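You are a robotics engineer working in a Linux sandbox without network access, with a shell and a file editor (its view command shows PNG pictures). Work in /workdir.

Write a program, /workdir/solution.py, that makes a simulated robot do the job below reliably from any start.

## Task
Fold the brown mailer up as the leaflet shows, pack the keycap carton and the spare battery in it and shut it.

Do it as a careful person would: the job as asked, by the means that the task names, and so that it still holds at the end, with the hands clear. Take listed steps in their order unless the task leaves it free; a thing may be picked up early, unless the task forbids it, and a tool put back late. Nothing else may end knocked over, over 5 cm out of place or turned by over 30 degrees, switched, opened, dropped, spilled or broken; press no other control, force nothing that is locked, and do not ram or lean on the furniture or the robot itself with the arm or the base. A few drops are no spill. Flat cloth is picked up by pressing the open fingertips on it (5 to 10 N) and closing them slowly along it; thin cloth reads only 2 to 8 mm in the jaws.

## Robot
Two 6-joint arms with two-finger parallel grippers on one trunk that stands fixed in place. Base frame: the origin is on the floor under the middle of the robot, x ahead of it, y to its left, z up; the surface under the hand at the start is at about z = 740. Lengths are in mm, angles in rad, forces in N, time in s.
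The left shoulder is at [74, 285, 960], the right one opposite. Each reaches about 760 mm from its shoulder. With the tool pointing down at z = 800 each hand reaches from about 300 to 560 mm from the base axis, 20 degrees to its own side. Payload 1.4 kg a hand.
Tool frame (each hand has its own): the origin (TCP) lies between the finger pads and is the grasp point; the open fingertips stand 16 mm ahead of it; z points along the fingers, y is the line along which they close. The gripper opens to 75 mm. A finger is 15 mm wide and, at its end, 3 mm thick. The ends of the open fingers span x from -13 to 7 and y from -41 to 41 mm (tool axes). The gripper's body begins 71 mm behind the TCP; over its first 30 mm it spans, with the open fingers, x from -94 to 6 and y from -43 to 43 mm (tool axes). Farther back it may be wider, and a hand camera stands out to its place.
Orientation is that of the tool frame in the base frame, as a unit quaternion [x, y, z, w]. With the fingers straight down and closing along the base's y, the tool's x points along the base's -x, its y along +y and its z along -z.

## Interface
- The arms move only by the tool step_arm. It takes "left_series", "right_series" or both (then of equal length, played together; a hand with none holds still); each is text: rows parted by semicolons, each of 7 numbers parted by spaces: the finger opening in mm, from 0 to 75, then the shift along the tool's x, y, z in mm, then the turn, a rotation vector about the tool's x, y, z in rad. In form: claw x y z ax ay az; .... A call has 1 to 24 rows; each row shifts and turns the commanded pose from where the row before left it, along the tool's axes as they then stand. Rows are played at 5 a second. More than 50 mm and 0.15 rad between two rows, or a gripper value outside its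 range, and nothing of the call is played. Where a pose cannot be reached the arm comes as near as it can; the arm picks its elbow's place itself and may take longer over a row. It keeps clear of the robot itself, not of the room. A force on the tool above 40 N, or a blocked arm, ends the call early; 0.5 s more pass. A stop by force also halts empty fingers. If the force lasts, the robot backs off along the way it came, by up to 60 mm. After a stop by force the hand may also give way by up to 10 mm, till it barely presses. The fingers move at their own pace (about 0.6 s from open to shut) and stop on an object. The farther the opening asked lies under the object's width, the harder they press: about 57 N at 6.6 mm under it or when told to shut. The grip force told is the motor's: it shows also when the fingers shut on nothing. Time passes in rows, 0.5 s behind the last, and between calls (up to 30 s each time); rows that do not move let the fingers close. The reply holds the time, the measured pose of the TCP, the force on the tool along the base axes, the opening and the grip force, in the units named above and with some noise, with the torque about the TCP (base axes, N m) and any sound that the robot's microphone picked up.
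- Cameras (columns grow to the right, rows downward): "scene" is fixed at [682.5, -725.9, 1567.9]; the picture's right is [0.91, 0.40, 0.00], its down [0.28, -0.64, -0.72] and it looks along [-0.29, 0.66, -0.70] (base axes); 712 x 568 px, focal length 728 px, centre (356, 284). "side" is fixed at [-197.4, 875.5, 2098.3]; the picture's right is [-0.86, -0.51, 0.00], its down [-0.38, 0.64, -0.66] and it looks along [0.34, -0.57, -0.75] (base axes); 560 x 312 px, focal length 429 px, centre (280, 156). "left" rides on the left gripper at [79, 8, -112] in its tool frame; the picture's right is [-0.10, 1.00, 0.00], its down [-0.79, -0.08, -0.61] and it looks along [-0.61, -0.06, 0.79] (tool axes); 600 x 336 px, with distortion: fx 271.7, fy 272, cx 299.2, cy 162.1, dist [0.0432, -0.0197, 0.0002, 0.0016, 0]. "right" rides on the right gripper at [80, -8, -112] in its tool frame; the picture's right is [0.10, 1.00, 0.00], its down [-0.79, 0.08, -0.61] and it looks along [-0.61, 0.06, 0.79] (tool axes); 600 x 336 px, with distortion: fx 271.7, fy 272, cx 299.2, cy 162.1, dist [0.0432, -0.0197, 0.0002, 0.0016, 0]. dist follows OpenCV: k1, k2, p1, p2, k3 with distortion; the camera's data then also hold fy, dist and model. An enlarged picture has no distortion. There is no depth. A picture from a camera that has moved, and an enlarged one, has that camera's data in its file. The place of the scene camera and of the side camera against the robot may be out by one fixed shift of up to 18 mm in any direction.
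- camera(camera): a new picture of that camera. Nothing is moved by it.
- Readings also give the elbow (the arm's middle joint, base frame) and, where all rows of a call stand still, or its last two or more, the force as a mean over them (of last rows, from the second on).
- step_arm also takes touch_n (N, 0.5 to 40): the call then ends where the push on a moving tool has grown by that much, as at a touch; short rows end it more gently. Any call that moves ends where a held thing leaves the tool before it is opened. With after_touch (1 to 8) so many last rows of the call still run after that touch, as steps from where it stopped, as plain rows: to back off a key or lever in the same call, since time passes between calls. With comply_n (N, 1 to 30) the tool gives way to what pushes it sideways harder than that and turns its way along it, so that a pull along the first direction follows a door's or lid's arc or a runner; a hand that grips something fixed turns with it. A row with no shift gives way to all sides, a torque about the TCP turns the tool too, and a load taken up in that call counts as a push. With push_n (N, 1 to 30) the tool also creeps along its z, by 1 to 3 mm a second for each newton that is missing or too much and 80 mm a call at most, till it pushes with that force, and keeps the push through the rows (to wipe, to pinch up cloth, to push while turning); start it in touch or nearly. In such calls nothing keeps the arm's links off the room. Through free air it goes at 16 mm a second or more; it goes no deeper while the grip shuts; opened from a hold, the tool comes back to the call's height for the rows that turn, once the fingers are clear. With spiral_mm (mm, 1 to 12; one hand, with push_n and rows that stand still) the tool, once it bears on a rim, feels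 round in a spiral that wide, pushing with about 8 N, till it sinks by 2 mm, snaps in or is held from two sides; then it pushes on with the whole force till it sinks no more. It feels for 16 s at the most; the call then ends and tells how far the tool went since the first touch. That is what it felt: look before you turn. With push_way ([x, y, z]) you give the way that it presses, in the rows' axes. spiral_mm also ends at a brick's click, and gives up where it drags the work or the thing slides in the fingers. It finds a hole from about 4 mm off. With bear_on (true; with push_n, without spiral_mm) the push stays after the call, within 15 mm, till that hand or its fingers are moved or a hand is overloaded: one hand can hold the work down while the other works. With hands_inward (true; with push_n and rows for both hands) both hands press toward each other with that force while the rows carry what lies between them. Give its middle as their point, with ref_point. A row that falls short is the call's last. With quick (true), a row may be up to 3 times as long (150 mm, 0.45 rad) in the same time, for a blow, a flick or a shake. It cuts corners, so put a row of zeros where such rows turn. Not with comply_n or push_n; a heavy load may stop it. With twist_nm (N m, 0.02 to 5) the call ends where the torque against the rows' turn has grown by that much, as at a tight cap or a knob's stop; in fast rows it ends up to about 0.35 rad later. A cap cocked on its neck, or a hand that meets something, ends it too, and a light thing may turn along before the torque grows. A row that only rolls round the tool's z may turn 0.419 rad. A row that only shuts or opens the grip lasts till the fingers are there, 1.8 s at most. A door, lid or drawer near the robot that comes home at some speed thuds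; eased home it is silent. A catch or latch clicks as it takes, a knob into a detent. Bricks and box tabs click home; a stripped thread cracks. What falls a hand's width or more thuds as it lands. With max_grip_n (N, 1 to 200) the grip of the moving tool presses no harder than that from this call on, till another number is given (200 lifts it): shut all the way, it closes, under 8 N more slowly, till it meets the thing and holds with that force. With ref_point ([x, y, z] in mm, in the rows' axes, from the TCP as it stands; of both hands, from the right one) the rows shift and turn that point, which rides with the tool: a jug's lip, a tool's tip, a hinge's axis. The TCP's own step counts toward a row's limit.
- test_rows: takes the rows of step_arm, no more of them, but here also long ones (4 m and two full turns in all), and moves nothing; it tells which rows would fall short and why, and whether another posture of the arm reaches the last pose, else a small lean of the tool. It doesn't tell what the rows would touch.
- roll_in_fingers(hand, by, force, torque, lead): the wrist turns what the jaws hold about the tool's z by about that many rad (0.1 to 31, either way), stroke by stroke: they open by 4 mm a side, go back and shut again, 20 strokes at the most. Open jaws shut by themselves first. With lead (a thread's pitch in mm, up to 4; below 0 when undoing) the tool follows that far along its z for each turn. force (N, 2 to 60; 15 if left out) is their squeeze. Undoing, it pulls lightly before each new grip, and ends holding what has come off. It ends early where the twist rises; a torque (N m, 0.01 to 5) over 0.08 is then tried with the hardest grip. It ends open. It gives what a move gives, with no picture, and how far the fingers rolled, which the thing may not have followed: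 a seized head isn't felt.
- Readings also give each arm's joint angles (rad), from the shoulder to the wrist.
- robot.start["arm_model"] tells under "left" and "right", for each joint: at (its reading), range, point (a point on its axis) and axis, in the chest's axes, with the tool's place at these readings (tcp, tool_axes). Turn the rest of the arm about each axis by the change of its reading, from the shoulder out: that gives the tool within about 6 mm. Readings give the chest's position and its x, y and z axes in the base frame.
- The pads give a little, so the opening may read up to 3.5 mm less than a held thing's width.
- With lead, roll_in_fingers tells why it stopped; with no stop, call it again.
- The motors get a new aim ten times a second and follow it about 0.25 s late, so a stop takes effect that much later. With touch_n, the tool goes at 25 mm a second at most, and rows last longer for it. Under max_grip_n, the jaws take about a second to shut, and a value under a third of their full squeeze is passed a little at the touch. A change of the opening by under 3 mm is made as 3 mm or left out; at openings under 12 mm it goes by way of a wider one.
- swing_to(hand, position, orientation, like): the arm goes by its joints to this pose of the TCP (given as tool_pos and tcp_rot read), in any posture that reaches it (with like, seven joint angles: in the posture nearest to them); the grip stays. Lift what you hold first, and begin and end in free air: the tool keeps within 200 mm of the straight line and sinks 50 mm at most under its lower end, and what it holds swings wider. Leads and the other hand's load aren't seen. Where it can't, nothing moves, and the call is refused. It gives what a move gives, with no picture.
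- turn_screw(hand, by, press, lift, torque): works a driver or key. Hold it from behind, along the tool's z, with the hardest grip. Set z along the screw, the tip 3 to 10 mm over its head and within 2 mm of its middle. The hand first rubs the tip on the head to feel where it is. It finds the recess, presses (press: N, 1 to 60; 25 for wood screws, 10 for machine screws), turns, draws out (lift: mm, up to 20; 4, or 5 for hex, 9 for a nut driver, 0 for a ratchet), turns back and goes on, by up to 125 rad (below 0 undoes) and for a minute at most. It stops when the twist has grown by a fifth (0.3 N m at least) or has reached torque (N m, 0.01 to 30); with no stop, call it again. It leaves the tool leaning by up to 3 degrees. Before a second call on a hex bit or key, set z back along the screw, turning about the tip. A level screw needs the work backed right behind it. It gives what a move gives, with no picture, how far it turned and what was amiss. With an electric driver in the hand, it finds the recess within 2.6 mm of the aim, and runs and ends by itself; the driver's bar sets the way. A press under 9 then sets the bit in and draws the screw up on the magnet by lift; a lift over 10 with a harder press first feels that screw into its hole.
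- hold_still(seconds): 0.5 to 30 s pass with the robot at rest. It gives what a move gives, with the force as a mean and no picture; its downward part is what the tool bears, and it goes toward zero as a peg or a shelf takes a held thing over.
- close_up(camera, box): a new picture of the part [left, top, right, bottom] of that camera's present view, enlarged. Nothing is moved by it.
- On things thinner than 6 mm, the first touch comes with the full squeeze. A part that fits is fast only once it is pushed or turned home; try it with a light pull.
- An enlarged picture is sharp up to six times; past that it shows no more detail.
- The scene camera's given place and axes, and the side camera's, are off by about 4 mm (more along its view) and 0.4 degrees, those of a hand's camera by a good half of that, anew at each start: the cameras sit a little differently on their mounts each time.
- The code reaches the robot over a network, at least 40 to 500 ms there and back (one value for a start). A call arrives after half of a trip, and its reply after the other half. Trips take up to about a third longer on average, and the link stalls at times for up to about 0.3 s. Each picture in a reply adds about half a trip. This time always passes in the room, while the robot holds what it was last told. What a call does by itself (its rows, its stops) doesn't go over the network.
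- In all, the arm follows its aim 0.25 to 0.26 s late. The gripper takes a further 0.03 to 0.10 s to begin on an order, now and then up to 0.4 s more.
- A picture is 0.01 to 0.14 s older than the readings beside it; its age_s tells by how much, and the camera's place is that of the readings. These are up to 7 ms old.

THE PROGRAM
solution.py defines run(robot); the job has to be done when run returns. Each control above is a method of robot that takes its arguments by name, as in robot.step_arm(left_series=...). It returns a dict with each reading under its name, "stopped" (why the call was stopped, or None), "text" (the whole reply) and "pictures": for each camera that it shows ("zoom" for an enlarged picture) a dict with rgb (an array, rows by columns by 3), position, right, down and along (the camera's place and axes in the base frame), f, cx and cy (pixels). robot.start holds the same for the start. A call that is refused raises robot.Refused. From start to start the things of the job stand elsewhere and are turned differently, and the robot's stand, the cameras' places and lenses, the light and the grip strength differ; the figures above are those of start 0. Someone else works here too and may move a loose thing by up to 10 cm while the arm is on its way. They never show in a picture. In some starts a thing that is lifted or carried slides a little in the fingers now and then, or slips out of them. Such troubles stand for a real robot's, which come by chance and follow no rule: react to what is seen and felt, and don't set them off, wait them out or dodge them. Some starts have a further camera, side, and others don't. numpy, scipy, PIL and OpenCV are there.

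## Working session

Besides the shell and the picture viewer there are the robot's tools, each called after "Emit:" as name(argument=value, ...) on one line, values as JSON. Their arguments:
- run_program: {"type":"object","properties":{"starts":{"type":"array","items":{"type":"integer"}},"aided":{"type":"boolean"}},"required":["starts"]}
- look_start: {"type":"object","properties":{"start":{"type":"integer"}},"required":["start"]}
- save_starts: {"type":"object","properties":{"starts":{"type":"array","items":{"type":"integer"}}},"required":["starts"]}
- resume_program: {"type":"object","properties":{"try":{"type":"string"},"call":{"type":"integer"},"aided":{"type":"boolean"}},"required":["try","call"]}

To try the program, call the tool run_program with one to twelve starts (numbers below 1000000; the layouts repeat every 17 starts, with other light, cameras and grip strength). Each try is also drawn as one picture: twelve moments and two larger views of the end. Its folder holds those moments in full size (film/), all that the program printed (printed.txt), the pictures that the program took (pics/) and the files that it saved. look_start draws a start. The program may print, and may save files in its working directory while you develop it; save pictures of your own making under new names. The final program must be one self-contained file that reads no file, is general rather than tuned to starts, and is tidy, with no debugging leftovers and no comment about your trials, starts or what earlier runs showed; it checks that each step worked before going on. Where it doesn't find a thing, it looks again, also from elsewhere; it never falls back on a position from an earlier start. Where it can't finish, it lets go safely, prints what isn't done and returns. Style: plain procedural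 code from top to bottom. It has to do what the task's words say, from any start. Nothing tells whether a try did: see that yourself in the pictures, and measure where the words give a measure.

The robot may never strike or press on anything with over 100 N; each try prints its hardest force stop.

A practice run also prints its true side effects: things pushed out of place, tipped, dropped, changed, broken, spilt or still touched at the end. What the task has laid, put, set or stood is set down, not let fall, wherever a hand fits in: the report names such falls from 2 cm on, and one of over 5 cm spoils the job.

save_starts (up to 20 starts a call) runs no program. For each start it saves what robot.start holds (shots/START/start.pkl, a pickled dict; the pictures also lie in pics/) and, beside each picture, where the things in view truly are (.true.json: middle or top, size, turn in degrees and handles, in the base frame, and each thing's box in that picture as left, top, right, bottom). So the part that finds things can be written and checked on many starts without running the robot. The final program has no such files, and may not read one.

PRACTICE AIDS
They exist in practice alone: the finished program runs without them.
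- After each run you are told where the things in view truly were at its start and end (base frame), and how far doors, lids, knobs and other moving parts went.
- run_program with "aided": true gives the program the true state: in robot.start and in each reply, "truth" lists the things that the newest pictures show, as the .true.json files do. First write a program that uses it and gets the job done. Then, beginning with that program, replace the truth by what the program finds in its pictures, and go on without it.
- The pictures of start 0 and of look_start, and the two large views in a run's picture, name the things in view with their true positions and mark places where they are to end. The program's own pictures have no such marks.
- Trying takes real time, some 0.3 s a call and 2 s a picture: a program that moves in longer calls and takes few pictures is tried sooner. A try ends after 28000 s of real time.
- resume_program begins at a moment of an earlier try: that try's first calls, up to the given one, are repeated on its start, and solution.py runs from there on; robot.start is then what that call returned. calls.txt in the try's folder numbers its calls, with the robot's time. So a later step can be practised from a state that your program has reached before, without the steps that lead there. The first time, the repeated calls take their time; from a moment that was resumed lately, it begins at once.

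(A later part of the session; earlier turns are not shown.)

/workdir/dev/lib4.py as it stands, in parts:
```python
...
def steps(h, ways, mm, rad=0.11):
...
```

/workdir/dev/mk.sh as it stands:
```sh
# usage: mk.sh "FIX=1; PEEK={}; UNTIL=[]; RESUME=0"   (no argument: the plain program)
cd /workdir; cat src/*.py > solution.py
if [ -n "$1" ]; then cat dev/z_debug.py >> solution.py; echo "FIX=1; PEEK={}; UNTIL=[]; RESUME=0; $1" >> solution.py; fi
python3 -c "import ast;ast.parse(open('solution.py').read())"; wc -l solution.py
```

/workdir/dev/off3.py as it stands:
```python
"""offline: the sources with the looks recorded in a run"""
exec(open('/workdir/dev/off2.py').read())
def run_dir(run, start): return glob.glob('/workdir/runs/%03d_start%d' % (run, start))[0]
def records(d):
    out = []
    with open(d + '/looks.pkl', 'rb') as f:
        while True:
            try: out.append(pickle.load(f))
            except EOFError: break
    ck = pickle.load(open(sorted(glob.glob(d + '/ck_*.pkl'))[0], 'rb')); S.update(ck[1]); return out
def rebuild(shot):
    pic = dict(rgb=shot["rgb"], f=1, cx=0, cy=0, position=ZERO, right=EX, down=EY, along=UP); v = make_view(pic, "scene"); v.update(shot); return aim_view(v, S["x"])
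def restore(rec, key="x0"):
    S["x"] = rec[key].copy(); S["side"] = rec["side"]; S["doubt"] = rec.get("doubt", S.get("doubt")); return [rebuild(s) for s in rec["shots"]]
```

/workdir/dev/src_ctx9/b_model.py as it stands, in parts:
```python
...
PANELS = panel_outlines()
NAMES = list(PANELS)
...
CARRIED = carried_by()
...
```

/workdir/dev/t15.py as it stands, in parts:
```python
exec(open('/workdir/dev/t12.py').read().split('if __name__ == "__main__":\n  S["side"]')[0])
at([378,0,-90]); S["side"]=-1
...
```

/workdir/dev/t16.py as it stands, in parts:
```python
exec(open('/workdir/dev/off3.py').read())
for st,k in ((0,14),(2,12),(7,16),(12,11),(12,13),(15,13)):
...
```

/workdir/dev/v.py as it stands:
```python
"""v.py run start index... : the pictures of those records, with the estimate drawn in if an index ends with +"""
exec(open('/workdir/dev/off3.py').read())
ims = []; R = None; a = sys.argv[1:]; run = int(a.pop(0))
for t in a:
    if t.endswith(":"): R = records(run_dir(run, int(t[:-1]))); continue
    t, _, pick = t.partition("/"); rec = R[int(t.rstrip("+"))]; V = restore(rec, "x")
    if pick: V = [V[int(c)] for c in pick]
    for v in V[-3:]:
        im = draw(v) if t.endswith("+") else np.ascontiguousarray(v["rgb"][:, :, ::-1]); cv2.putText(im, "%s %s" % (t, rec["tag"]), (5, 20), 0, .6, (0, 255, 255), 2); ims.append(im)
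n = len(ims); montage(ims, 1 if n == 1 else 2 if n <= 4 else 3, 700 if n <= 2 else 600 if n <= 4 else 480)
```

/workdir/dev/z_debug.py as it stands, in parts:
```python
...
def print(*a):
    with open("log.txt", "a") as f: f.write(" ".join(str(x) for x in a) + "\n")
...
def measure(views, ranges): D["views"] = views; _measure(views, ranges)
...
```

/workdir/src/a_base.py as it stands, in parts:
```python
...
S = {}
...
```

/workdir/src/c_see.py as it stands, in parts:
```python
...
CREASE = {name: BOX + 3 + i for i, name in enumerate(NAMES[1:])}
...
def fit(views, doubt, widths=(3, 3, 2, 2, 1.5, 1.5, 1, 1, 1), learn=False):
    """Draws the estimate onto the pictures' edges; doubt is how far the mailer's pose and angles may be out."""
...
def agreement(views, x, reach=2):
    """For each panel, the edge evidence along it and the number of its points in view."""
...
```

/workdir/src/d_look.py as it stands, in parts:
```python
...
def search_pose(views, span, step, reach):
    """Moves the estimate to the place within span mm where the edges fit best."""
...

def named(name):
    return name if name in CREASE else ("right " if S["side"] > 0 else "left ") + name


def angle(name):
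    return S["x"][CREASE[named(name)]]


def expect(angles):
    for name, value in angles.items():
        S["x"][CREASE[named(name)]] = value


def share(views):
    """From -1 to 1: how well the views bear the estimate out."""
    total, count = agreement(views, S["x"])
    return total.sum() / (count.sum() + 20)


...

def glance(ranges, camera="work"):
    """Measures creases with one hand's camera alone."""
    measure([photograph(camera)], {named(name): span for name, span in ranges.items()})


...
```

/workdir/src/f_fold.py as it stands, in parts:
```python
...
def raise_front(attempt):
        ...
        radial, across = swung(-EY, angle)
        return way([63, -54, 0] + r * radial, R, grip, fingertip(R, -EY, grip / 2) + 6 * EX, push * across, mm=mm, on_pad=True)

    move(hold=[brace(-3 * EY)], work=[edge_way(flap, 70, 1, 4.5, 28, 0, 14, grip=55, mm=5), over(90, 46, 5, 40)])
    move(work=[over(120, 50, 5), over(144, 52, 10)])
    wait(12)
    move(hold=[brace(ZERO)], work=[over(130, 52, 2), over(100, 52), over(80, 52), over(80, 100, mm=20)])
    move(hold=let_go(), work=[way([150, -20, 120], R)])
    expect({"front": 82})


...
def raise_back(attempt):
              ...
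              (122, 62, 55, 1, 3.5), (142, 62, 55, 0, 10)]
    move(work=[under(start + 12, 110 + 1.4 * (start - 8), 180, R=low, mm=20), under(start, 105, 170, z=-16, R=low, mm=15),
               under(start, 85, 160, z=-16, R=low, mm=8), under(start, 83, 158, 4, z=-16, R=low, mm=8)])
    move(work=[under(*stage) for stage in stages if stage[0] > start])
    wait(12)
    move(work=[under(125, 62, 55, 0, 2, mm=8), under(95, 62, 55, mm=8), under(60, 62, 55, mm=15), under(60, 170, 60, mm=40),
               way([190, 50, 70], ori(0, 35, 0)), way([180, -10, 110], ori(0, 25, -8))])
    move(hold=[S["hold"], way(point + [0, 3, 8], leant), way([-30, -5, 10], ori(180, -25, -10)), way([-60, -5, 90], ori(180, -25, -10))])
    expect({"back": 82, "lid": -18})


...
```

```bash
cd /workdir; cat dev/off2.py | head -20; cat > dev/bench.py <<'E'
"""bench.py variant runs... : all looks with searches, offline"""
exec(open('/workdir/dev/off3.py').read())
import multiprocessing as mp
exec(open('/workdir/dev/variants.py').read())
def one(d):
    out=[]
    try: R=records(d)
    except Exception as e: return out
    for k,r in enumerate(R):
        if r["kind"]!="look" or not r["ranges"] or r.get("off") is None: continue
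        V=restore(r,"x0"); S["locked"]=r.get("locked",set()); t0=time.time()
        if len(V)>1: search_pose(V,24,4,4)
        measure(V,r["ranges"])
        bad={n:(round(S['x'][CREASE[n]]),round(a)) for n,a in r["angles"].items() if n not in S["locked"] and abs(S['x'][CREASE[n]]-a)>5}
        out.append((d[14:],k,r["tag"].split(":")[0],len(V),share(V),time.time()-t0,bad))
    return out
if __name__=="__main__":
    globals()[sys.argv[1]]()
    ds=[d for n in sys.argv[2:] for d in sorted(glob.glob('/workdir/runs/%s_start*'%n))]
    with mp.Pool(2) as p: res=sum(p.map(one,ds,1),[])
    for r in res:
        if r[6] or r[4]<0.3: print(*r[:4],"%.2f"%r[4],{n.replace("right ","R").replace("left ","L"):v for n,v in r[6].items()})
    print(len(res),"looks; bad",sum(bool(r[6]) for r in res),"share %.3f time %.2f"%(np.mean([r[4] for r in res]),np.mean([r[5] for r in res])))
E
cat > dev/variants.py <<'E'
def same(): pass
E
ls -d runs/07* | tr '\n' ' '; time OMP_NUM_THREADS=1 python3 dev/bench.py same 082 07[0-9]
```

```text
"""offline: the sources with recorded pictures"""
import sys, glob, pickle, time
for f in ('a_base', 'b_model', 'c_see', 'd_look'): exec(open('/workdir/src/%s.py' % f).read())
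exec(open('/workdir/dev/st0.py').read())
np.set_printoptions(precision=1, suppress=True, linewidth=200)
TN = {"front wall": "front", "back wall": "back", "lid": "lid", "tuck flap": "tuck"}
for w in ("left ", "right "): TN.update({w + "front ear": w + "front ear", w + "back ear": w + "back ear", w + "lid wing": w + "wing", w + "outer wall": w + "outer", w + "wall top": w + "top", w + "inner wall": w + "inner"})
def reset(start):
    S.update(arm={h: load_arm(start, h) for h in HANDS}, x=FIRST_GUESS.copy(), slide={h: np.zeros(6) for h in HANDS}, prev={h: np.array(start[h + "_joint angles"])[JOINTS] for h in HANDS if h + "_joint angles" in start}, doubt=np.diag(FIRST_DOUBT ** 2), push={h: ZERO for h in HANDS}, read={})
def old_view(rec):
    tag, c, pic, tr, st = rec
    for h in HANDS:
        q, (p, R), g = st[h]; S["read"].update({h + "_tool_pos": p, h + "_tcp_rot": Rotation.from_matrix(R).as_quat(), h + "_joint angles": np.insert(q, 2, 0), h + "_grip_width": g})
        if h in S["prev"] and abs(q - S["prev"][h]).max() > .003: S["slide"][h] = np.tanh((q - S["prev"][h]) / .02)
        S["prev"][h] = q
    return make_view(pic, c)
def true_x(tr, x=None):
    x = S["x"].copy() if x is None else x.copy(); T = {t['name']: t for t in tr}; b = T.get('brown mailer')
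    if b: x[BOX:BOX + 3] = *b['centre'][:2], b['yaw']
    for n, t in T.items():
runs/070_start5 runs/071_start5 runs/072_start5 runs/073_start5 runs/074_start5 runs/075_start5 runs/076_start5 runs/077_start5 runs/078_start5 runs/079_start5 082_start0 9 raise_front 1 0.26 {}
082_start0 11 raise_back 1 0.68 {'front': (85, 75)}
082_start0 20 achieve 3 0.61 {'Rfront ear': (96, 89)}
082_start12 8 raise_front 1 0.13 {}
082_start12 9 achieve 3 0.60 {'Rfront ear': (2, -12)}
082_start12 10 raise_back 1 0.34 {'front': (87, 75)}
082_start12 11 achieve 3 0.51 {'Lback ear': (-24, -10), 'lid': (-45, -20), 'Rback ear': (-24, -10)}
082_start12 12 raise_back 1 -0.60 {'back': (0, 82)}
082_start15 10 raise_back 1 0.46 {'front': (84, 75)}
082_start15 44 achieve 3 0.70 {'tuck': (70, 76)}
082_start2 9 raise_front 1 0.18 {}
082_start2 11 raise_back 1 0.34 {'front': (84, 76)}
082_start2 12 achieve 3 0.19 {'Rback ear': (-24, -11), 'lid': (-1, -21), 'Lback ear': (0, -11)}
082_start2 15 achieve 3 0.33 {'Rback ear': (99, 94), 'Rfront ear': (-4, 11)}
082_start7 11 raise_front 1 0.13 {}
082_start7 13 raise_back 1 0.39 {'front': (84, 74)}
082_start7 46 lower_lid 1 0.56 {'tuck': (137, 119)}
071_start5 11 achieve 3 0.65 {'Rinner': (41, 62), 'Rtop': (22, 50), 'Rback ear': (90, 96)}
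071_start5 22 achieve 3 0.68 {'Rinner': (55, 62), 'Rtop': (56, 51)}
071_start5 23 lift_side_flap 1 0.21 {'Rinner': (10, 62), 'Rtop': (12, 53), 'Router': (35, 24)}
071_start5 24 achieve 3 0.68 {'Rinner': (55, 62)}
072_start5 10 achieve 3 0.67 {'Rinner': (96, 49), 'Rtop': (64, 56)}
072_start5 19 achieve 3 0.66 {'Rinner': (92, 51), 'Rtop': (69, 56)}
072_start5 28 achieve 3 0.68 {'Rinner': (91, 55), 'Rtop': (65, 56)}
072_start5 37 achieve 3 0.60 {'Rinner': (101, 55), 'Rtop': (88, 56)}
074_start5 3 achieve 3 0.73 {'Rinner': (66, 87), 'Rfront ear': (101, 90), 'Rback ear': (97, 90)}
077_start5 14 achieve 3 -0.39 {'tuck': (104, 46), 'lid': (-14, -5)}
078_start5 22 achieve 3 -0.62 {'Lwing': (90, 84), 'tuck': (0, 108), 'lid': (69, -20), 'Rwing': (90, 68)}
079_start5 25 achieve 3 -0.39 {'tuck': (40, 59), 'lid': (84, -2)}
137 looks; bad 25 share 0.581 time 0.65
real	0m46.696s
user	1m29.252s
sys	0m1.477s
```

```bash
cd /workdir; cat > dev/variants.py <<'E'
def same(): pass
def make(pair_step, pair_reach, steps, under=True):
    def search_creases(views, ranges):
        names = sorted(ranges, key=NAMES.index)
        pairs = [[PANELS[name][0], name] for name in names if PANELS[name][0] in ranges and "ear" not in name and "wing" not in name]
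        first = pairs + [[name] for name in names if not any(name in pair for pair in pairs)]
        first.sort(key=lambda group: NAMES.index(group[-1]))
        waiting = set(names)
        for group, step, reach in [(g, pair_step if len(g) > 1 else steps[0][0], pair_reach if len(g) > 1 else steps[0][1]) for g in first] + [([n], *sr) for sr in steps[1:] for n in names]:
            waiting -= set(group)
            counted = 1 - CARRIED[:, [NAMES.index(other) - 1 for other in waiting]].max(1, initial=0)
            slots, x, scores = [CREASE[name] for name in group], S["x"].copy(), []
            tried = np.stack(np.meshgrid(*[np.arange(ranges[name][0], ranges[name][1] + 1, step) for name in group]), -1).reshape(-1, len(group))
            for x[slots] in tried:
                scores.append(agreement(views, x, reach)[0] @ counted)
            S["x"][slots] = tried[(scores - 0.05 * abs(tried - S["x"][slots]).sum(1)).argmax()]
    globals()["search_creases"] = search_creases
def v1(): make(5, 8, [(3, 4), (2, 3)])
def v2(): make(4, 6, [(3, 4), (1.5, 3)])
E
time OMP_NUM_THREADS=1 python3 dev/bench.py v1 082 07[0-9] | grep -v "raise_back 1\|raise_front 1"
```

```text
082_start0 20 achieve 3 0.61 {'Rfront ear': (96, 89)}
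082_start12 9 achieve 3 0.59 {'Rfront ear': (-2, -12)}
082_start15 43 achieve 3 0.65 {'lid': (92, 7), 'tuck': (84, 76)}
082_start15 44 achieve 3 0.66 {'tuck': (85, 76)}
082_start15 45 achieve 3 0.64 {'lid': (91, 7), 'tuck': (85, 76)}
082_start15 46 achieve 3 0.68 {'lid': (92, 7), 'tuck': (85, 76)}
082_start2 12 achieve 3 0.34 {'Rback ear': (-17, -11)}
082_start2 15 achieve 3 0.34 {'Rback ear': (99, 94), 'Rfront ear': (3, 11)}
082_start7 14 achieve 3 0.58 {'back': (-1, 4)}
071_start5 11 achieve 3 0.68 {'Rinner': (69, 62), 'Rtop': (43, 50), 'Rback ear': (90, 96)}
071_start5 23 lift_side_flap 1 0.20 {'Rinner': (10, 62), 'Rtop': (12, 53), 'Router': (60, 24)}
071_start5 24 achieve 3 0.68 {'Rinner': (51, 62)}
072_start5 19 achieve 3 0.67 {'Rinner': (61, 51), 'Rtop': (46, 56)}
072_start5 28 achieve 3 0.69 {'Rinner': (64, 55), 'Rtop': (47, 56)}
072_start5 37 achieve 3 0.69 {'Rinner': (65, 55), 'Rtop': (46, 56)}
074_start5 3 achieve 3 0.66 {'Rinner': (46, 87), 'Rtop': (50, 92), 'Rfront ear': (102, 90), 'Rback ear': (98, 90)}
077_start5 14 achieve 3 -0.36 {'tuck': (106, 46), 'lid': (-15, -5)}
078_start5 22 achieve 3 -0.59 {'Lwing': (90, 84), 'tuck': (93, 108), 'lid': (83, -20), 'Rwing': (90, 68)}
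079_start5 25 achieve 3 -0.43 {'tuck': (42, 59), 'lid': (83, -2)}
137 looks; bad 25 share 0.583 time 1.28
real	1m29.609s
user	2m55.064s
sys	0m1.470s
```

```bash
cd /workdir; cat >> dev/variants.py <<'E'
def multi(kinds):
    old = globals()["search_creases"]; make(5, 8, [(3, 4), (2, 3)]); new = globals()["search_creases"]
    def measure(views, ranges):
        ranges = {name: span for name, span in ranges.items() if name not in S["locked"]}
        believed, results = S["x"].copy(), []
        for kind in kinds:
            S["x"] = believed.copy()
            if kind: {1: old, 2: new}[kind](views, ranges)
            fit(views, np.r_[3, 3, 1, [0.05 if name in S["locked"] else 3 if abs(angle(name)) > 2 else 0.5 for name in CREASE]], (5, 4, 3, 3, 2, 2, 1.5, 1.5, 1, 1) if not kind and WIDE else (3, 3, 2, 2, 1.5, 1.5, 1, 1, 1))
            results.append((agreement(views, S["x"])[0].sum(), S["x"].copy()))
        S["x"] = max(results, key=lambda r: r[0])[1]
    globals()["measure"] = measure
WIDE = 0
def m1(): multi((0, 1))
def m2(): multi((0, 1, 2))
def m3(): multi((0, 2))
E
for v in m1 m2; do OMP_NUM_THREADS=1 python3 dev/bench.py $v 082 07[0-9] | grep -v "raise_back 1\|raise_front 1"; done
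```

```text
082_start0 20 achieve 3 0.61 {'Rfront ear': (96, 89)}
082_start12 9 achieve 3 0.60 {'Rfront ear': (2, -12)}
082_start12 11 achieve 3 0.42 {'Lback ear': (-1, -10), 'Rback ear': (-1, -10)}
082_start2 12 achieve 3 0.21 {'Rback ear': (0, -11), 'Lback ear': (0, -11)}
082_start2 15 achieve 3 0.33 {'Rfront ear': (-4, 11)}
071_start5 11 achieve 3 0.68 {'Rinner': (69, 62), 'Rtop': (43, 50), 'Rback ear': (90, 96)}
071_start5 22 achieve 3 0.68 {'Rinner': (52, 62), 'Rtop': (59, 51)}
071_start5 23 lift_side_flap 1 0.21 {'Rinner': (10, 62), 'Rtop': (12, 53), 'Router': (35, 24)}
071_start5 24 achieve 3 0.68 {'Rinner': (55, 62)}
072_start5 10 achieve 3 0.66 {'Rinner': (96, 49), 'Rtop': (68, 56)}
072_start5 19 achieve 3 0.66 {'Rinner': (92, 51), 'Rtop': (69, 56)}
072_start5 28 achieve 3 0.68 {'Rinner': (91, 55), 'Rtop': (65, 56)}
072_start5 37 achieve 3 0.69 {'Rinner': (92, 55), 'Rtop': (66, 56)}
074_start5 3 achieve 3 0.73 {'Rinner': (66, 87), 'Rfront ear': (101, 90), 'Rback ear': (97, 90)}
077_start5 14 achieve 3 -0.39 {'tuck': (104, 46), 'lid': (-14, -5)}
078_start5 22 achieve 3 -0.62 {'Lwing': (90, 84), 'tuck': (0, 108), 'lid': (69, -20), 'Rwing': (90, 68)}
079_start5 25 achieve 3 -0.39 {'tuck': (40, 59), 'lid': (84, -2)}
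137 looks; bad 23 share 0.582 time 0.76
082_start0 20 achieve 3 0.61 {'Rfront ear': (96, 89)}
082_start15 43 achieve 3 0.65 {'lid': (92, 7), 'tuck': (84, 76)}
082_start15 46 achieve 3 0.68 {'lid': (92, 7), 'tuck': (85, 76)}
082_start2 12 achieve 3 0.34 {'Rback ear': (-17, -11)}
082_start2 15 achieve 3 0.33 {'Rfront ear': (-4, 11)}
071_start5 11 achieve 3 0.68 {'Rinner': (69, 62), 'Rtop': (43, 50), 'Rback ear': (90, 96)}
071_start5 22 achieve 3 0.69 {'Rinner': (52, 62), 'Rtop': (59, 51)}
071_start5 23 lift_side_flap 1 0.20 {'Rinner': (10, 62), 'Rtop': (12, 53), 'Router': (60, 24)}
071_start5 24 achieve 3 0.68 {'Rinner': (55, 62)}
072_start5 10 achieve 3 0.71 {'Rinner': (58, 49), 'Rtop': (48, 56)}
072_start5 19 achieve 3 0.67 {'Rinner': (62, 51), 'Rtop': (46, 56)}
072_start5 28 achieve 3 0.69 {'Rinner': (64, 55), 'Rtop': (47, 56)}
072_start5 37 achieve 3 0.69 {'Rinner': (65, 55), 'Rtop': (47, 56)}
074_start5 3 achieve 3 0.72 {'Rinner': (66, 87), 'Rfront ear': (101, 90), 'Rback ear': (97, 90)}
077_start5 14 achieve 3 -0.36 {'tuck': (106, 46), 'lid': (-15, -5)}
078_start5 22 achieve 3 -0.62 {'Lwing': (90, 84), 'tuck': (0, 108), 'lid': (69, -20), 'Rwing': (90, 68)}
079_start5 25 achieve 3 -0.38 {'tuck': (40, 59), 'lid': (84, -2)}
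137 looks; bad 23 share 0.586 time 1.79
```

```bash
cd /workdir; python3 dev/v.py 082 15: 43+ 2: 15+ 2>&1 | tail -3
```

```text
(no output)
```

View /workdir/pics/v.png

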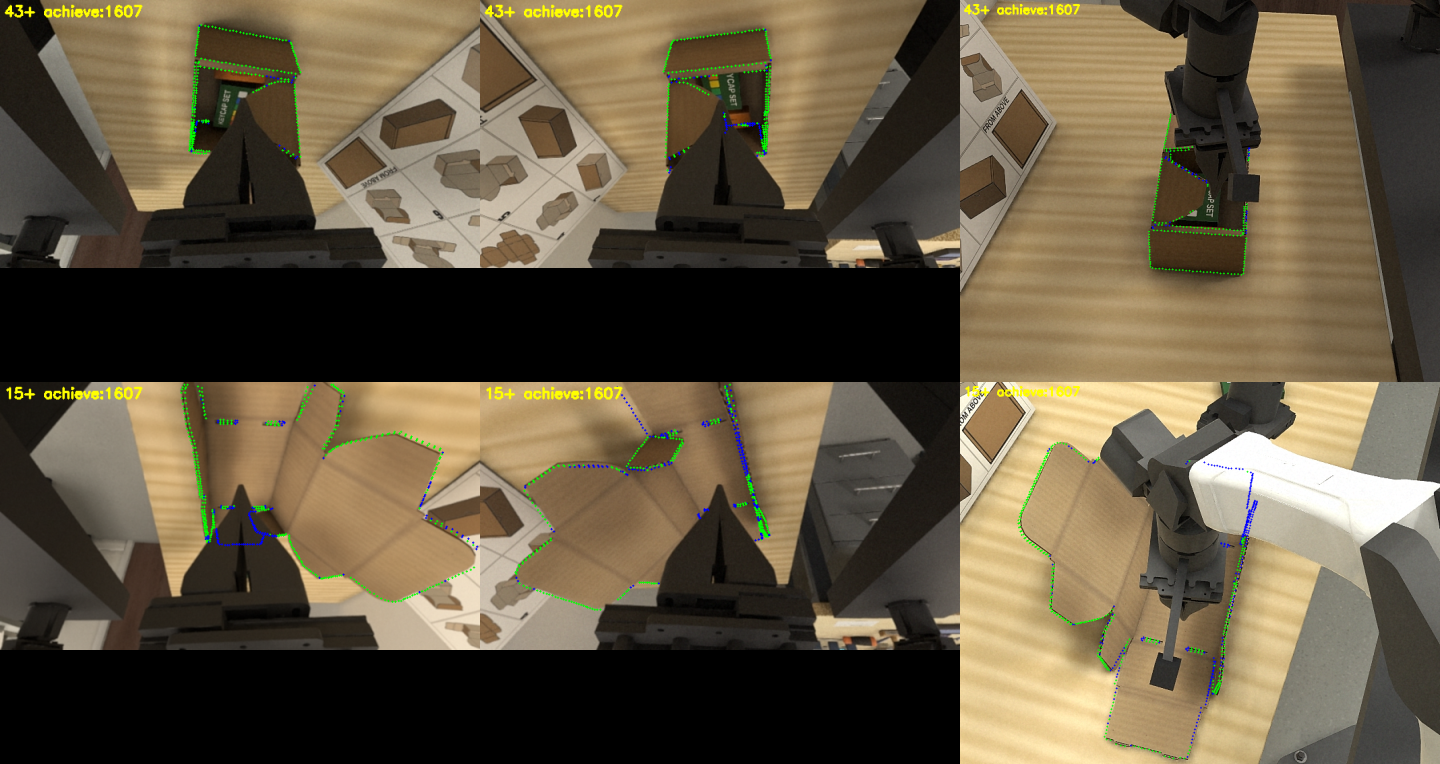

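```bash
cd /workdir; for v in m3; do OMP_NUM_THREADS=1 python3 dev/bench.py $v 082 07[0-9] | grep -v "raise_back 1\|raise_front 1\|07[1278]_"; done; sed -n '/shut the lid L/,$p' runs/082_start15/log.txt | sed 's/ moved \[[^]]*\]//; s/sh0\.[0-9]* [0-9.]*s //; s/ t[0-9]* / /; s/lower_lid:1510//; s/| H [^W]*W/W/; s/Rinner.*Ltop=87(+3)//' | cut -c1-150 | head -24; grep "wing" runs/082_start15/log.txt | head -6 | cut -c1-200
```

```text
082_start0 20 achieve 3 0.61 {'Rfront ear': (96, 89)}
082_start12 9 achieve 3 0.59 {'Rfront ear': (-2, -12)}
082_start15 43 achieve 3 0.65 {'lid': (92, 7), 'tuck': (84, 76)}
082_start15 46 achieve 3 0.68 {'lid': (92, 7), 'tuck': (85, 76)}
082_start2 12 achieve 3 0.34 {'Rback ear': (-17, -11)}
082_start2 15 achieve 3 0.32 {'Rback ear': (99, 94), 'Rfront ear': (0, 11)}
074_start5 3 achieve 3 0.66 {'Rinner': (46, 87), 'Rtop': (50, 92), 'Rfront ear': (102, 90), 'Rback ear': (98, 90)}
079_start5 25 achieve 3 -0.39 {'tuck': (40, 59), 'lid': (84, -2)}
137 looks; bad 22 share 0.585 time 1.36
== achieve shut the lid L #342 t657
 look33 #355  box [370  -8 -88] err [2.4 0.1 0.3] Rinner=95(-5) Rtop=84(+6) lid=-29 tuck=120 W 26 67 156 (-1.8 0.8 -3.5) g48 lag 2 1 -2
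 look34 #357  box [369  -9 -88] err [ 1.3 -0.4  0.4] Rinner=95(-5) Rtop=84(+6) lid=-19(-2) tuck=118 W 24 50 159 (-2.1 1.1 -3.8) g42 lag 0 3 0
 look35 #359  box [368  -9 -88] err [ 1.2 -0.7  0.5] Rinner=95(-5) Rtop=84(+6) Rwing=87(+4) back=90 lid=-10 tuck=117 W 25 33 157 (-1.9 0.6 -4.0) g40 l
 look36 #361  box [368  -9 -88] err [ 1.2 -0.9  0.6] Rinner=95(-5) Rtop=84(+6) Rwing=87(+4) lid=-2 tuck=118 W 24 18 152 (-1.7 0.3 -3.7) g39 lag 0 2 1
 look37 #363  box [368  -9 -88] err [ 1.  -0.8  0.6] Rinner=95(-5) Rtop=84(+6) front=90(+2) Rwing=87(+4) lid=6 tuck=118 W 24 4 146 (-2.3 0.4 -4.1) g40
 look38 #365  box [368  -9 -88] err [ 0.5 -0.7  0.4] Rinner=95(-5) Rtop=84(+6) Rwing=87(+4) lid=15 tuck=119 W 24 -8 137 (-2.7 0.0 -5.4) g40 lag 0 2 2
 look39 #367  box [367  -8 -88] err [ 0.8 -0.2  0.3] Rinner=95(-5) Rtop=84(+6) Rwing=87(+4) lid=21 tuck=121 W 24 -16 128 (-3.3 0.1 -5.3) g41 lag 0 3 3
 look40 #369  box [367  -8 -88] err [ 0.7 -0.1  0.3] Rinner=95(-5) Rtop=84(+6) Rwing=87(+4) lid=28(-2) tuck=123 W 24 -21 120 (-4.0 -0.0 -6.9) g41 lag 
 look41 #371  box [366  -8 -88] err [ 1.  -0.5  0.5] Rinner=95(-5) Rtop=84(+6) Rwing=87(+4) lid=28(-2) tuck=127 W 23 -22 115 (-4.4 -0.3 -8.3) g41 lag 
 look42 #373  box [366  -7 -88] err [ 0.6 -0.   0.4] Rinner=95(-5) Rtop=84(+6) Rwing=87(+4) lid=28 tuck=130 W 22 -22 109 (-4.9 -0.3 -9.6) g41 lag -2 1
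shut the lid: the lid or its tuck does not follow the fingers
 look43 #379 achieve:1607 box [362  -7 -90] err [ 0.8 -0.2 -0.3] Rinner=95(-5) Rtop=84(+6) lid=7 tuck=76(-3) 
shut the lid: the left arm cannot reach
 look44 #385 achieve:1607 box [362  -7 -90] err [ 0.9 -0.2 -0.2] Rinner=95(-5) Rtop=84(+6) tuck=76(-5) 
shut the lid: the left arm cannot reach
 look45 #391 achieve:1607 box [362  -7 -90] err [ 1.  -0.2 -0.2] Rinner=95(-5) Rtop=84(+6) lid=7 tuck=76 
shut the lid: the left arm cannot reach
   lag [4. 3. 0.] [ 3. -2. -0.]
 look46 #397 achieve:1607 box [362  -7 -90] err [ 0.8 -0.2 -0.3] Rinner=95(-5) Rtop=84(+6) Rwing=87(-3) lid=7 tuck=76 
Stopped: could not shut the lid. Not done: shutting the lid.
  peek47 #402 end box [ 0 -1] +0 Lwing=84 W 121 -13 146 (-0.2 0.3 -1.1) g8 lag 3 3 1
done calls 402 real 807
== achieve fold the lid's wing R #294 t550
 look29 #306 t577 achieve:1607 sh0.74 0.9s box [373  -5 -90] moved [0 0 0] err [0.6 0.2 0.2] Rinner=95(-5) Rtop=84(+6) Rwing=88 
== achieve fold the lid's wing L #306 t577
 look30 #318 t604 achieve:1607 sh0.72 1.0s box [373  -5 -90] moved [0 0 0] err [0.7 0.1 0.4] Rinner=95(-5) Rtop=84(+6) Lwing=83 
 look31 #330 t631 achieve:1607 sh0.75 1.0s box [373  -5 -90] moved [0 0 0] err [0.8 0.1 0.3] Rinner=95(-5) Rtop=84(+6) Lwing=79 
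 look32 #342 t657 achieve:1607 sh0.73 0.9s box [373  -5 -90] moved [0 0 0] err [0.8 0.2 0.3] Rinner=95(-5) Rtop=84(+6) Lwing=82 
```

```bash
cd /workdir; python3 - <<'E'
import re
p='src/d_look.py'; s=open(p).read()
old=s[s.index("def search_creases"):s.index("def named")]
new='''def search_creases(views, ranges):
    """Tries the creases through their ranges, from the floor outward: first a crease together with the next one, then each alone."""
    names = sorted(ranges, key=NAMES.index)
    pairs = [[PANELS[name][0], name] for name in names if PANELS[name][0] in ranges and name.split()[-1] not in ("ear", "wing")]
    rounds = [(pair, 5, 8) for pair in pairs] + [([name], 3, 4) for name in names if name not in sum(pairs, [])]
    for group, step, reach in sorted(rounds, key=lambda round: NAMES.index(round[0][-1])) + [([name], 2, 3) for name in names]:
        names = [name for name in names if name not in group]
        counted = 1 - CARRIED[:, [NAMES.index(name) - 1 for name in names]].max(1, initial=0)
        slots, x, scores = [CREASE[name] for name in group], S["x"].copy(), []
        tried = np.dstack(np.meshgrid(*[np.arange(ranges[name][0], ranges[name][1] + 1, step) for name in group])).reshape(-1, len(group))
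        for x[slots] in tried:
            scores.append(agreement(views, x, reach)[0] @ counted)
        S["x"][slots] = tried[(scores - 0.05 * abs(tried - S["x"][slots]).sum(1)).argmax()]


'''
s=s.replace(old,new)
old=s[s.index("def measure"):s.index("def glance")]
new='''def measure(views, ranges):
    """Fits the expected shape, and the one found by searching the doubtful creases; keeps what the pictures bear out better."""
    believed, results = S["x"].copy(), []
    for doubtful in ({}, {name: span for name, span in ranges.items() if name not in S["locked"]})[:1 + bool(ranges)]:
        S["x"] = believed.copy()
        search_creases(views, doubtful)
        fit(views, np.r_[3, 3, 1, [0.05 if name in S["locked"] else 3 if abs(angle(name)) > 2 else 0.5 for name in CREASE]])
        results.append((agreement(views, S["x"])[0].sum(), S["x"].copy()))
    S["x"] = max(results, key=lambda result: result[0])[1]


'''
s=s.replace(old,new); open(p,'w').write(s)
p='src/f_fold.py'; s=open(p).read()
s=s.replace('''    expect({"back": 82, "lid": -18})''','''    expect({"front": angle("front") - 10, "back": 82, "lid": -20, "left back ear": -11, "right back ear": -11})''')
s=s.replace('''    expect({"front": 82})''','''    expect({"front": 86, "left front ear": -11, "right front ear": -11})''')
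open(p,'w').write(s)
E
OMP_NUM_THREADS=1 python3 dev/bench.py same 082 | grep -v "raise_back 1\|raise_front 1\|07[1278]_"
bash dev/mk.sh 'PEEK=dict(fold_wing=("work","scene")); UNTIL=["shut the lid"]; RESUME=82'
```

```text
082_start0 20 achieve 3 0.61 {'Rfront ear': (96, 89)}
082_start12 9 achieve 3 0.59 {'Rfront ear': (-2, -12)}
082_start15 43 achieve 3 0.65 {'lid': (92, 7), 'tuck': (84, 76)}
082_start15 46 achieve 3 0.68 {'lid': (92, 7), 'tuck': (85, 76)}
082_start2 12 achieve 3 0.34 {'Rback ear': (-17, -11)}
082_start2 15 achieve 3 0.32 {'Rback ear': (99, 94), 'Rfront ear': (0, 11)}
116 looks; bad 12 share 0.599 time 1.12
1787 solution.py
```

Emit:
resume_program(try="082_start0", call=332, aided=true)

```text
start 0: the program ran to its end; ended at 756 s after 109 calls; force stops 0; side effects: spares caps broken; picture: runs/083_start0/film.png
truly, at the start (base frame, mm): brown mailer middle [357.0, -96.0, 741.0], turned -88.0 degrees; keycap carton middle [335.0, -398.0, 748.0], turned -5.0 degrees; brown mailer inside top [361.0, -96.0, 743.0], turned -88.0 degrees; spare battery middle [322.0, 237.0, 749.0], turned -27.0 degrees; brown mailer left front ear middle [271.0, 10.0, 741.0], turned to -0.0 degrees (shut 90.0, open 0.0); brown mailer left outer wall middle [354.0, 23.0, 741.0], turned to -0.0 degrees (shut 90.0, open 0.0); brown mailer left wall top middle [353.0, 56.0, 741.0], turned to 0.0 degrees (shut 90.0, open 0.0); brown mailer left inner wall middle [352.0, 90.0, 741.0], turned to 0.0 degrees (shut 90.0, open 0.0); brown mailer front wall middle [273.0, -99.0, 741.0], turned to 0.0 degrees (shut 90.0, open 0.0); brown mailer left back ear middle [437.0, 15.0, 741.0], turned to 0.0 degrees (shut 90.0, open 0.0); brown mailer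 back wall middle [442.0, -94.0, 741.0], turned to -0.0 degrees (shut 90.0, open 0.0); brown mailer right front ear middle [277.0, -207.0, 741.0], turned to -0.0 degrees (shut 90.0, open 0.0); brown mailer left lid wing middle [522.0, 8.0, 741.0], turned to 0.0 degrees (shut 90.0, open 0.0); brown mailer right outer wall middle [360.0, -215.0, 741.0], turned to -0.0 degrees (shut 90.0, open 0.0); brown mailer lid middle [524.0, -92.0, 741.0], turned to -0.0 degrees (shut 90.0, open 0.0); brown mailer right back ear middle [443.0, -203.0, 741.0], turned to 0.0 degrees (shut 90.0, open 0.0)
truly, at the end (base frame, mm): brown mailer middle [378.0, -2.0, 741.0], turned -91.0 degrees; keycap carton middle [379.0, -27.0, 751.0], turned 87.0 degrees; brown mailer inside top [382.0, -2.0, 743.0], turned -91.0 degrees; spare battery middle [377.0, 46.0, 752.0], turned 1.0 degrees; brown mailer left lid wing middle [435.0, 79.0, 860.0], turned to 79.3 degrees (shut 90.0, open 0.0); brown mailer right lid wing middle [433.0, -80.0, 860.0], turned to 87.3 degrees (shut 90.0, open 0.0); brown mailer left wall top middle [379.0, 83.0, 802.0], turned to 90.8 degrees (shut 90.0, open 0.0); brown mailer right wall top middle [377.0, -87.0, 803.0], turned to 85.8 degrees (shut 90.0, open 0.0); brown mailer left outer wall middle [379.0, 87.0, 772.0], turned to 89.5 degrees (shut 90.0, open 0.0); brown mailer right outer wall middle [377.0, -90.0, 772.0], turned to 89.5 degrees (shut 90.0, open 0.0); brown mailer left inner wall middle [379.0, 80.0, 772.0], turned to 88.5 degrees (shut 90.0, open 0.0); brown mailer right front ear middle [347.0, -87.0, 771.0], turned to 89.5 degrees (shut 90.0, open 0.0); brown mailer right inner wall middle [377.0, -83.0, 773.0], turned to 93.5 degrees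 (shut 90.0, open 0.0); brown mailer left front ear middle [349.0, 84.0, 771.0], turned to 89.5 degrees (shut 90.0, open 0.0); brown mailer left back ear middle [410.0, 83.0, 771.0], turned to 89.5 degrees (shut 90.0, open 0.0); brown mailer lid middle [454.0, -3.0, 850.0], turned to -23.4 degrees (shut 90.0, open 0.0)
truly, parts that move: brown mailer left front ear turns from 90 (shut) to 0 (open) degrees: -0 at the start, -27.8 to 161.9 on the way, 89.5 at the end; brown mailer left outer wall turns from 90 (shut) to 0 (open) degrees: -0 at the start, -0.1 to 90.5 on the way, 89.5 at the end; brown mailer left wall top turns from 90 (shut) to 0 (open) degrees: 0 at the start, -0.2 to 98.9 on the way, 90.8 at the end; brown mailer left inner wall turns from 90 (shut) to 0 (open) degrees: 0 at the start, 0 to 112.5 on the way, 88.5 at the end; brown mailer front wall turns from 90 (shut) to 0 (open) degrees: 0 at the start, 0 to 146.4 on the way, 89.6 at the end; brown mailer left back ear turns from 90 (shut) to 0 (open) degrees: 0 at the start, -25 to 160.9 on the way, 89.5 at the end; brown mailer back wall turns from 90 (shut) to 0 (open) degrees: -0 at the start, -0 to 145.5 on the way, 89.5 at the end; brown mailer right front ear turns from 90 (shut) to 0 (open) degrees: -0 at the start, -27.8 to 165.4 on the way, 89.5 at the end
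```

```bash
cd /workdir; cat > dev/lg.sh <<'E'
#!/bin/bash
# lg.sh run start [from-pattern]: compact log
f=$(ls -d /workdir/runs/$(printf %03d $1)_start$2)/log.txt
sed -n "/${3:-.}/,\$p" $f | sed -E 's/ moved \[[^]]*\]//; s/ sh(-?[0-9.]*) [0-9.]*s / s\1 /; s/ t[0-9]+ / /; s/ achieve:[0-9]+//; s/ (R|L)(inner|top)=(8[3-9]|9[0-6])(\([-+][0-9]\))?//g; s/\| H [^W]*W/W/; s/  +/ /g' | cut -c1-${W:-150}
E
chmod +x dev/lg.sh; dev/lg.sh 83 0 | head -48
```

```text
resumed achieve fold the lid's wing R 332 miss 1.2
== achieve fold the lid's wing R #332 t633
 peek0 #335 fold_wing:1444 box [0 0] -1 Router=90 Rfe=90 Rbe=90 front=89 back=89 Louter=90 Lfe=90 Lbe=90 W 201 1 128 (-0.3 0.4 -1.7) g50 lag 1 1 -2
 peek1 #338 fold_wing:1445 box [0 0] -1 W 122 90 92 (0.1 -0.1 -0.8) g50 lag -0 -1 -4
 peek2 #341 fold_wing:1446 box [0 0] -1 Rwing=57 W 99 41 112 (-1.7 -1.5 0.7) g50 lag -3 -1 -3
 peek3 #344 fold_wing:1449 box [0 0] -1 Rwing=152 lid=-22 W 20 56 122 (-1.3 0.1 -0.9) g36 lag -1 -0 1
 peek4 #348 fold_wing:1452 box [0 0] -1 Rwing=87 W 75 24 131 (0.4 -0.5 -0.7) g60 lag -0 0 -2
 peek5 #351 fold_wing:1453 box [0 0] -1 W 165 39 157 (0.2 -0.6 -0.0) g60 lag -0 1 -2
 peek6 #354 fold_wing:1454 box [0 0] -1 W 199 2 128 (0.3 -0.1 -0.2) g0 lag -1 2 -2
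 lag [ 3. 3. -2.] [ 0. -0. -2.]
 look7 #358 s0.72 box [380 -2 -91] err [0.4 0.5 0.8] Rwing=87 
== achieve fold the lid's wing L #358 t661
 peek8 #361 fold_wing:1444 box [0 0] -1 W 202 3 130 (-0.9 0.3 -2.3) g50 lag 2 3 0
 peek9 #364 fold_wing:1445 box [0 0] -1 W 123 93 93 (-0.7 0.2 -1.2) g50 lag 1 2 -1
 peek10 #367 fold_wing:1446 box [0 0] -1 Lwing=50 W 101 44 113 (-3.4 -0.9 -0.1) g49 lag -1 2 -2
 peek11 #370 fold_wing:1449 box [0 0] -1 lid=-25 Lwing=153 W 22 58 124 (-2.8 0.7 -1.8) g35 lag 0 0 3
 peek12 #374 fold_wing:1452 box [0 0] -1 Lwing=78 W 76 31 134 (-1.7 0.7 -1.2) g63 lag 1 5 -0
 peek13 #377 fold_wing:1453 box [0 0] -1 W 168 45 160 (-1.7 0.2 -1.8) g63 lag 3 4 -1
 peek14 #380 fold_wing:1454 box [0 0] -1 W 201 3 130 (-1.0 0.6 -3.1) g0 lag 1 3 -0
 lag [4. 2. 0.] [ 3. -0. 0.]
 look15 #384 s0.73 box [380 -2 -91] err [0.5 0.5 0.7] Lwing=78 
 peek16 #387 fold_wing:1444 box [-1 0] -1 W 202 3 130 (-1.1 0.7 -2.9) g50 lag 2 3 0
 peek17 #390 fold_wing:1445 box [-1 0] -1 W 124 94 93 (-1.0 0.1 -1.4) g50 lag 2 3 -0
 peek18 #393 fold_wing:1446 box [-1 0] -1 W 93 38 123 (-1.9 0.5 -1.6) g50 lag -9 -5 8
 peek19 #396 fold_wing:1449 box [-1 0] -1 Lwing=155 W 20 61 123 (-2.1 0.4 -1.9) g33 lag -1 0 3
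 peek20 #400 fold_wing:1452 box [-1 0] -1 Lwing=80 W 77 29 134 (-1.9 0.6 -1.5) g63 lag 2 3 -1
 peek21 #403 fold_wing:1453 box [-1 0] -1 W 168 45 161 (-2.0 1.2 -1.5) g63 lag 3 2 1
 peek22 #406 fold_wing:1454 box [-1 0] -1 W 201 2 128 (-0.6 0.6 -2.4) g0 lag 1 2 -2
 look23 #410 s0.74 box [380 -2 -91] err [0.5 0.6 0.7] Lwing=80 
 peek24 #413 fold_wing:1444 box [-1 -1] -1 W 202 2 130 (-1.0 0.5 -2.5) g50 lag 2 2 -0
 peek25 #416 fold_wing:1445 box [-1 -1] -1 W 124 93 94 (-1.5 0.9 -1.5) g50 lag 2 2 0
 peek26 #419 fold_wing:1446 box [-1 -1] -1 W 92 38 122 (-1.3 0.1 -1.3) g50 lag -10 -5 6
 peek27 #422 fold_wing:1449 box [-1 -1] -1 Lwing=162 W 17 65 122 (-2.2 1.1 -1.7) g31 lag -3 1 4
 peek28 #426 fold_wing:1452 box [-1 -1] -1 Lwing=79 W 76 29 135 (-1.2 0.1 -1.5) g63 lag 1 2 -0
 peek29 #429 fold_wing:1453 box [-1 -1] -1 W 166 46 159 (-0.8 0.6 -0.7) g63 lag 1 3 -1
 peek30 #432 fold_wing:1454 box [-1 -1] -1 W 202 3 127 (-0.5 0.3 -1.5) g0 lag 2 3 -3
 look31 #436 s0.75 box [380 -2 -91] err [0.6 0.7 0.8] Lwing=79 
Stopped: could not fold the lid's wing. Not done: shutting the lid.
 peek32 #441 end box [-1 -1] -1 W 118 -12 145 (-0.2 0.4 -1.0) g9 lag 2 3 -0
done calls 441 real 146
```

```bash
cd /workdir; cat dev/t14.py; python3 dev/t14.py 2>&1 | cut -c1-170 | head -24; sed -n 1,60p dev/t4.py
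```

```text
exec(open('/workdir/dev/dry2.py').read())
gap = lambda h: 2
for pose in ([378,0,-90],[365,0,-90],[392,15,-86],[390,-15,-95]):
    setup(); at(pose); expect({n:90 for n in NAMES[1:]}); expect({"lid":-22,"tuck":0}); S["side"]=1; rest(); print(pose); go(shut_lid,0)
[378, 0, -90]
shut_lid 1
  fold_tuck:1492 rows 8 l:tuck 0@2
  fold_tuck:1495 rows 9 l:tuck -1@8
  fold_tuck:1497 rows 13 CMD17@4
  fold_tuck:1498 rows 10 l:tuck 0@0 l:leftwing 1@9
  fold_tuck:1503 rows 13 r:tuck 1@12 r:lid 1@12
  fold_tuck:1504 rows 5 r:lid -0@0 l:tuck -0@0 r:tuck 1@4
  fold_tuck:1505 rows 4 r:lid -0@0 l:tuck 1@0 r:tuck 1@0
  fold_tuck:1507 rows 7 r:tuck -1@2 r:lid -0@2
  lower_lid:1515 rows 2 r:tuck -1@0 r:lid 0@0
  lower_lid:1515 rows 3 r:tuck -1@0 r:lid 4@0
  lower_lid:1515 rows 3 r:tuck -0@2 r:lid 3@0
  lower_lid:1515 rows 2 r:tuck -1@1 r:lid 2@0
  lower_lid:1515 rows 2 r:tuck -1@1 r:lid -1@0 r:rightwing 1@1
  lower_lid:1515 rows 2 r:tuck -0@0 r:lid -0@0
  lower_lid:1515 rows 2 r:lid -1@1 r:tuck -0@1 r:rightwing 1@1
  lower_lid:1515 rows 2 r:lid -1@0 r:tuck 4@1
  lower_lid:1515 rows 2 r:lid -1@1
  lower_lid:1515 rows 2 r:lid -1@1
  lower_lid:1515 rows 1 r:lid -0@0
  lower_lid:1515 rows 1 r:lid 0@0
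  lower_lid:1515 rows 1 r:lid -0@0
  shut_lid:1543 rows 2 r:lid -1@1
exec(open('/workdir/dev/dry2.py').read())
A, B = eval(sys.argv[1]) if len(sys.argv) > 1 else ([338, -60, -95], [378, 0, -90])
setup(); at(A); rest(); go(raise_front, 0); go(raise_back, 0); at(B); rest()
for S["side"] in (1, -1): go(fold_ears, 0)
expect({"front": 70, "back": 70})
for S["side"] in (1, -1): go(build_side, 0); expect({"outer": 51, "top": 52, "inner": 62}); go(build_side, 1)
S["support"] = S["room"] = np.full((180, 300), 500.)
gap = lambda h: 2; held = lambda n: True
photograph = lambda c: None
def fit_item(v, n, p, b=0): return (np.array(p, float) if abs(p[2]) < 400 else np.r_[p[:2], 0 if n == "battery" else 90]), 1
S["battery"], S["carton"] = np.array([370, 330, 0.]), np.array([370, -330, 0.])
S["locked"] = {"left inner"}
for n, S["side"] in zip(ITEMS, (-1, 1)): go(pack, n)
for S["side"] in (1, -1): go(fold_wing, 0)
go(shut_lid, 0); print(D)
```

```bash
cd /workdir; cat dev/dry2.py; cat dev/dry.py 2>/dev/null | head -70
```

```text
"""dry run of the sources: reach, joint limits and clearances"""
import sys, glob, pickle
src = "".join(open(f).read() for f in sorted(glob.glob('/workdir/src/*.py'))); exec(compile(src, 'solution.py', 'exec'))
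_c = open('/workdir/dev/clear.py').read(); _c = _c[:_c.index('def check(')].replace("fk(h, q, True)", "chain(h, q)").replace("[.3, .5, .1]", "np.array([.3, .5, .1])"); exec(_c)
np.set_printoptions(precision=1, suppress=True, linewidth=200)
FREE = 20; ALL = False
def setup(d='/workdir/runs/067_start0'):
    st = pickle.load(open(d + '/start.pkl', 'rb')); begin(type("R", (), dict(start=st)))
def play(Q, **kw):
    n = max(len(s) for s in Q.values()); lim = {}; near = {}; gp = cg = (999, 0); dqm = (0, 0, ''); zmin = xmin = 999
    tree, N = scene_tree({k: round(S["x"][i]) for k, i in CREASE.items()}); bp, bR = np.r_[S["x"][BOX:BOX + 2], TABLE], turn(UP, S["x"][BOX + 2])
    for k in range(n):
        for h, st in Q.items():
            q, dq, g, F = st[min(k, len(st) - 1)]; S["q"][h] = q; S["push"][h] = F; S["grip"][h] = g; S["sent"][h] = q + dq
        if k % 2 and k < n - 1: continue
        X = {}; C = {}
        for h in HANDS:
            q = S["q"][h]; Xw, back = arm_pts(h, q, 2 * round(S["grip"][h] / 2)); X[h] = (Xw - bp) @ bR; C[h] = arm_pts(h, S["sent"][h], 2 * round(S["grip"][h] / 2))[0]
            if h not in Q: continue
            dqm = max(dqm, (np.degrees(np.abs(S["sent"][h] - q).max()), np.degrees(np.linalg.norm(rotvec(fk(h, q)[1] @ fk(h, S["sent"][h])[1].T))), h[0]))
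            L = S["arm"][h]["limits"]; qs = S["sent"][h]; m = np.minimum(qs - L[:, 0], L[:, 1] - qs); lim[h] = min(lim.get(h, (9, 0)), (m.min(), m.argmin()))
            zmin = min(zmin, X[h][back > 80, 2].min()); low = C[h][C[h][:, 2] < 915]; xmin = min(xmin, low[:, 0].min() if len(low) else 999)
            if tree:
                d, i = tree.query(X[h][back > FREE], distance_upper_bound=16); ok = np.isfinite(d)
                for p in set(N[i[ok]]): key = h[0] + ":" + p.replace(" ", ""); near[key] = min(near.get(key, (99,)), (d[ok][N[i[ok]] == p].min() - 1.5, k))
        gp = min(gp, (cKDTree(X["left"]).query(X["right"], distance_upper_bound=80)[0].min(), k)); cg = min(cg, (cKDTree(C["left"]).query(C["right"], distance_upper_bound=80)[0].min(), k))
    f = sys._getframe(2)
    t = " ".join(filter(None, [" ".join("%s-lim%.2f(j%d)" % (h[0], *v) for h, v in lim.items() if v[0] < .1), "gap%.0f@%d" % gp if gp[0] < 25 else "", "CMD%.0f@%d" % cg if cg[0] < 25 else "", "dq%.1f/%.1f%s" % dqm if dqm[0] > 11 else "", "z%.0f" % zmin if zmin < 20 else "", "x%.0f" % xmin if xmin < 180 else "", " ".join("%s %.0f@%d" % (k, *v) for k, v in sorted(near.items(), key=lambda t: t[1]) if v[0] < 6)]))
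    if t or ALL: print("  %s:%d rows %d" % (f.f_code.co_name, f.f_lineno, n), t)
    D["rows"] += n + 3
D = dict(rows=0)
def look(): use_frame(S["x"][BOX:BOX + 3])
def glance(r, c=0): pass
def wait(s): pass
def true_joints(h): return S["q"].get(h, read_joints(h))
def at(pose, **angles):
    S["x"][BOX:BOX + 3] = pose; use_frame(pose); expect({k.replace("_", " "): v for k, v in angles.items()})
def go(f, *a):
    print(f.__name__, S["side"])
    try: f(*a)
    except Trouble as t: print("  TROUBLE", t, [(x.name, x.lineno) for x in __import__("traceback").extract_tb(t.__traceback__)][1:3])
    rest()
import sys
for f in ('lib0','lib4','st0','box','clear','steps'): exec(open('/workdir/dev/%s.py'%f).read())
load_arms(ARM0)
def dry_start(c=(358.5,-97.5), yaw=-88.6, ang={}):
    S.update(off={h: np.zeros(6) for h in HANDS}, q={h: S["arm"][h]["at"].copy() for h in HANDS}, F={h: ZERO for h in HANDS}, grip={h: 75 for h in HANDS}, side=1, ang=dict(ang), sent={}); set_box(c, yaw)
def dry_load(run, name):
    S.update(pickle.load(open(__import__("glob").glob("/workdir/runs/%03d_*" % run)[0] + "/ck_%s.pkl" % name, "rb")))
FREE = 30
def run_steps(Q, **kw):
    n = max(len(s) for s in Q.values()); lim = {}; near = {}; gp = cg = (999, 0); dqm = (0, 0, ''); zmin = xmin = 999
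    tree, N = scene_tree({k: round(v) for k, v in S["ang"].items()})
    for k in range(n):
        for h, st in Q.items():
            q, dq, g, F = st[min(k, len(st) - 1)]; S["q"][h] = q; S["F"][h] = F; S["grip"][h] = g; S["sent"][h] = q + dq
        if k % 2 and k < n - 1: continue
        X = {}; C = {}
        for h in HANDS:
            q = S["q"][h]; Xw, back = arm_pts(h, q, 2 * round(S["grip"][h] / 2)); X[h] = (Xw - S["bp"]) @ S["bR"]; C[h] = arm_pts(h, S["sent"].get(h, q), 2 * round(S["grip"][h] / 2))[0]
            if h not in Q: continue
            dqm = max(dqm, (np.degrees(np.abs(S["sent"][h] - q).max()), np.degrees(np.linalg.norm(rotvec(fk(h, q)[1] @ fk(h, S["sent"][h])[1].T))), h[0]))
            L = S["arm"][h]["lim"]; qs = S["sent"][h]; m = np.minimum(qs - L[:, 0], L[:, 1] - qs); lim[h] = min(lim.get(h, (9, 0)), (m.min(), m.argmin()))
            zmin = min(zmin, X[h][back > 80, 2].min()); low = C[h][C[h][:, 2] < 915]; xmin = min(xmin, low[:, 0].min() if len(low) else 999)
            if tree:
                d, i = tree.query(X[h][back > FREE], distance_upper_bound=16); ok = np.isfinite(d)
                for p in set(N[i[ok]]): key = h[0] + ":" + p; near[key] = min(near.get(key, (99,)), (d[ok][N[i[ok]] == p].min() - 1.5, k))
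        gp = min(gp, (cKDTree(X["left"]).query(X["right"], distance_upper_bound=80)[0].min(), k))
        cg = min(cg, (cKDTree(C["left"]).query(C["right"], distance_upper_bound=80)[0].min(), k))
    import inspect
    print("  line %d rows %d" % (inspect.stack()[2].lineno, n), " ".join("%s-lim%.2f(j%d)" % (h[0], *v) for h, v in lim.items() if v[0] < .25), "gap%.0f@%d" % gp if gp[0] < 45 else "", "CMD%.0f@%d" % cg if cg[0] < 45 else "", "dq%.1f/%.1f%s" % dqm if dqm[0] > 9.5 or dqm[1] > 16 else "", "z%.0f" % zmin if zmin < 30 else "", "x%.0f" % xmin if xmin < 200 else "", " ".join("%s %.0f@%d" % (k, *v) for k, v in sorted(near.items(), key=lambda t: t[1]) if v[0] < 10))
    return True
def truth(tag, *a, **k): print("[%s]" % tag); return {}
def wait(s): pass
def force(*a): return ZERO
def expect(**a): S["ang"].update({(k + ("R" if S["side"] > 0 else "L") if k not in PANELS else k): v for k, v in a.items()})
def qtrue(h): return S["q"][h]
def need(**k): pass
```

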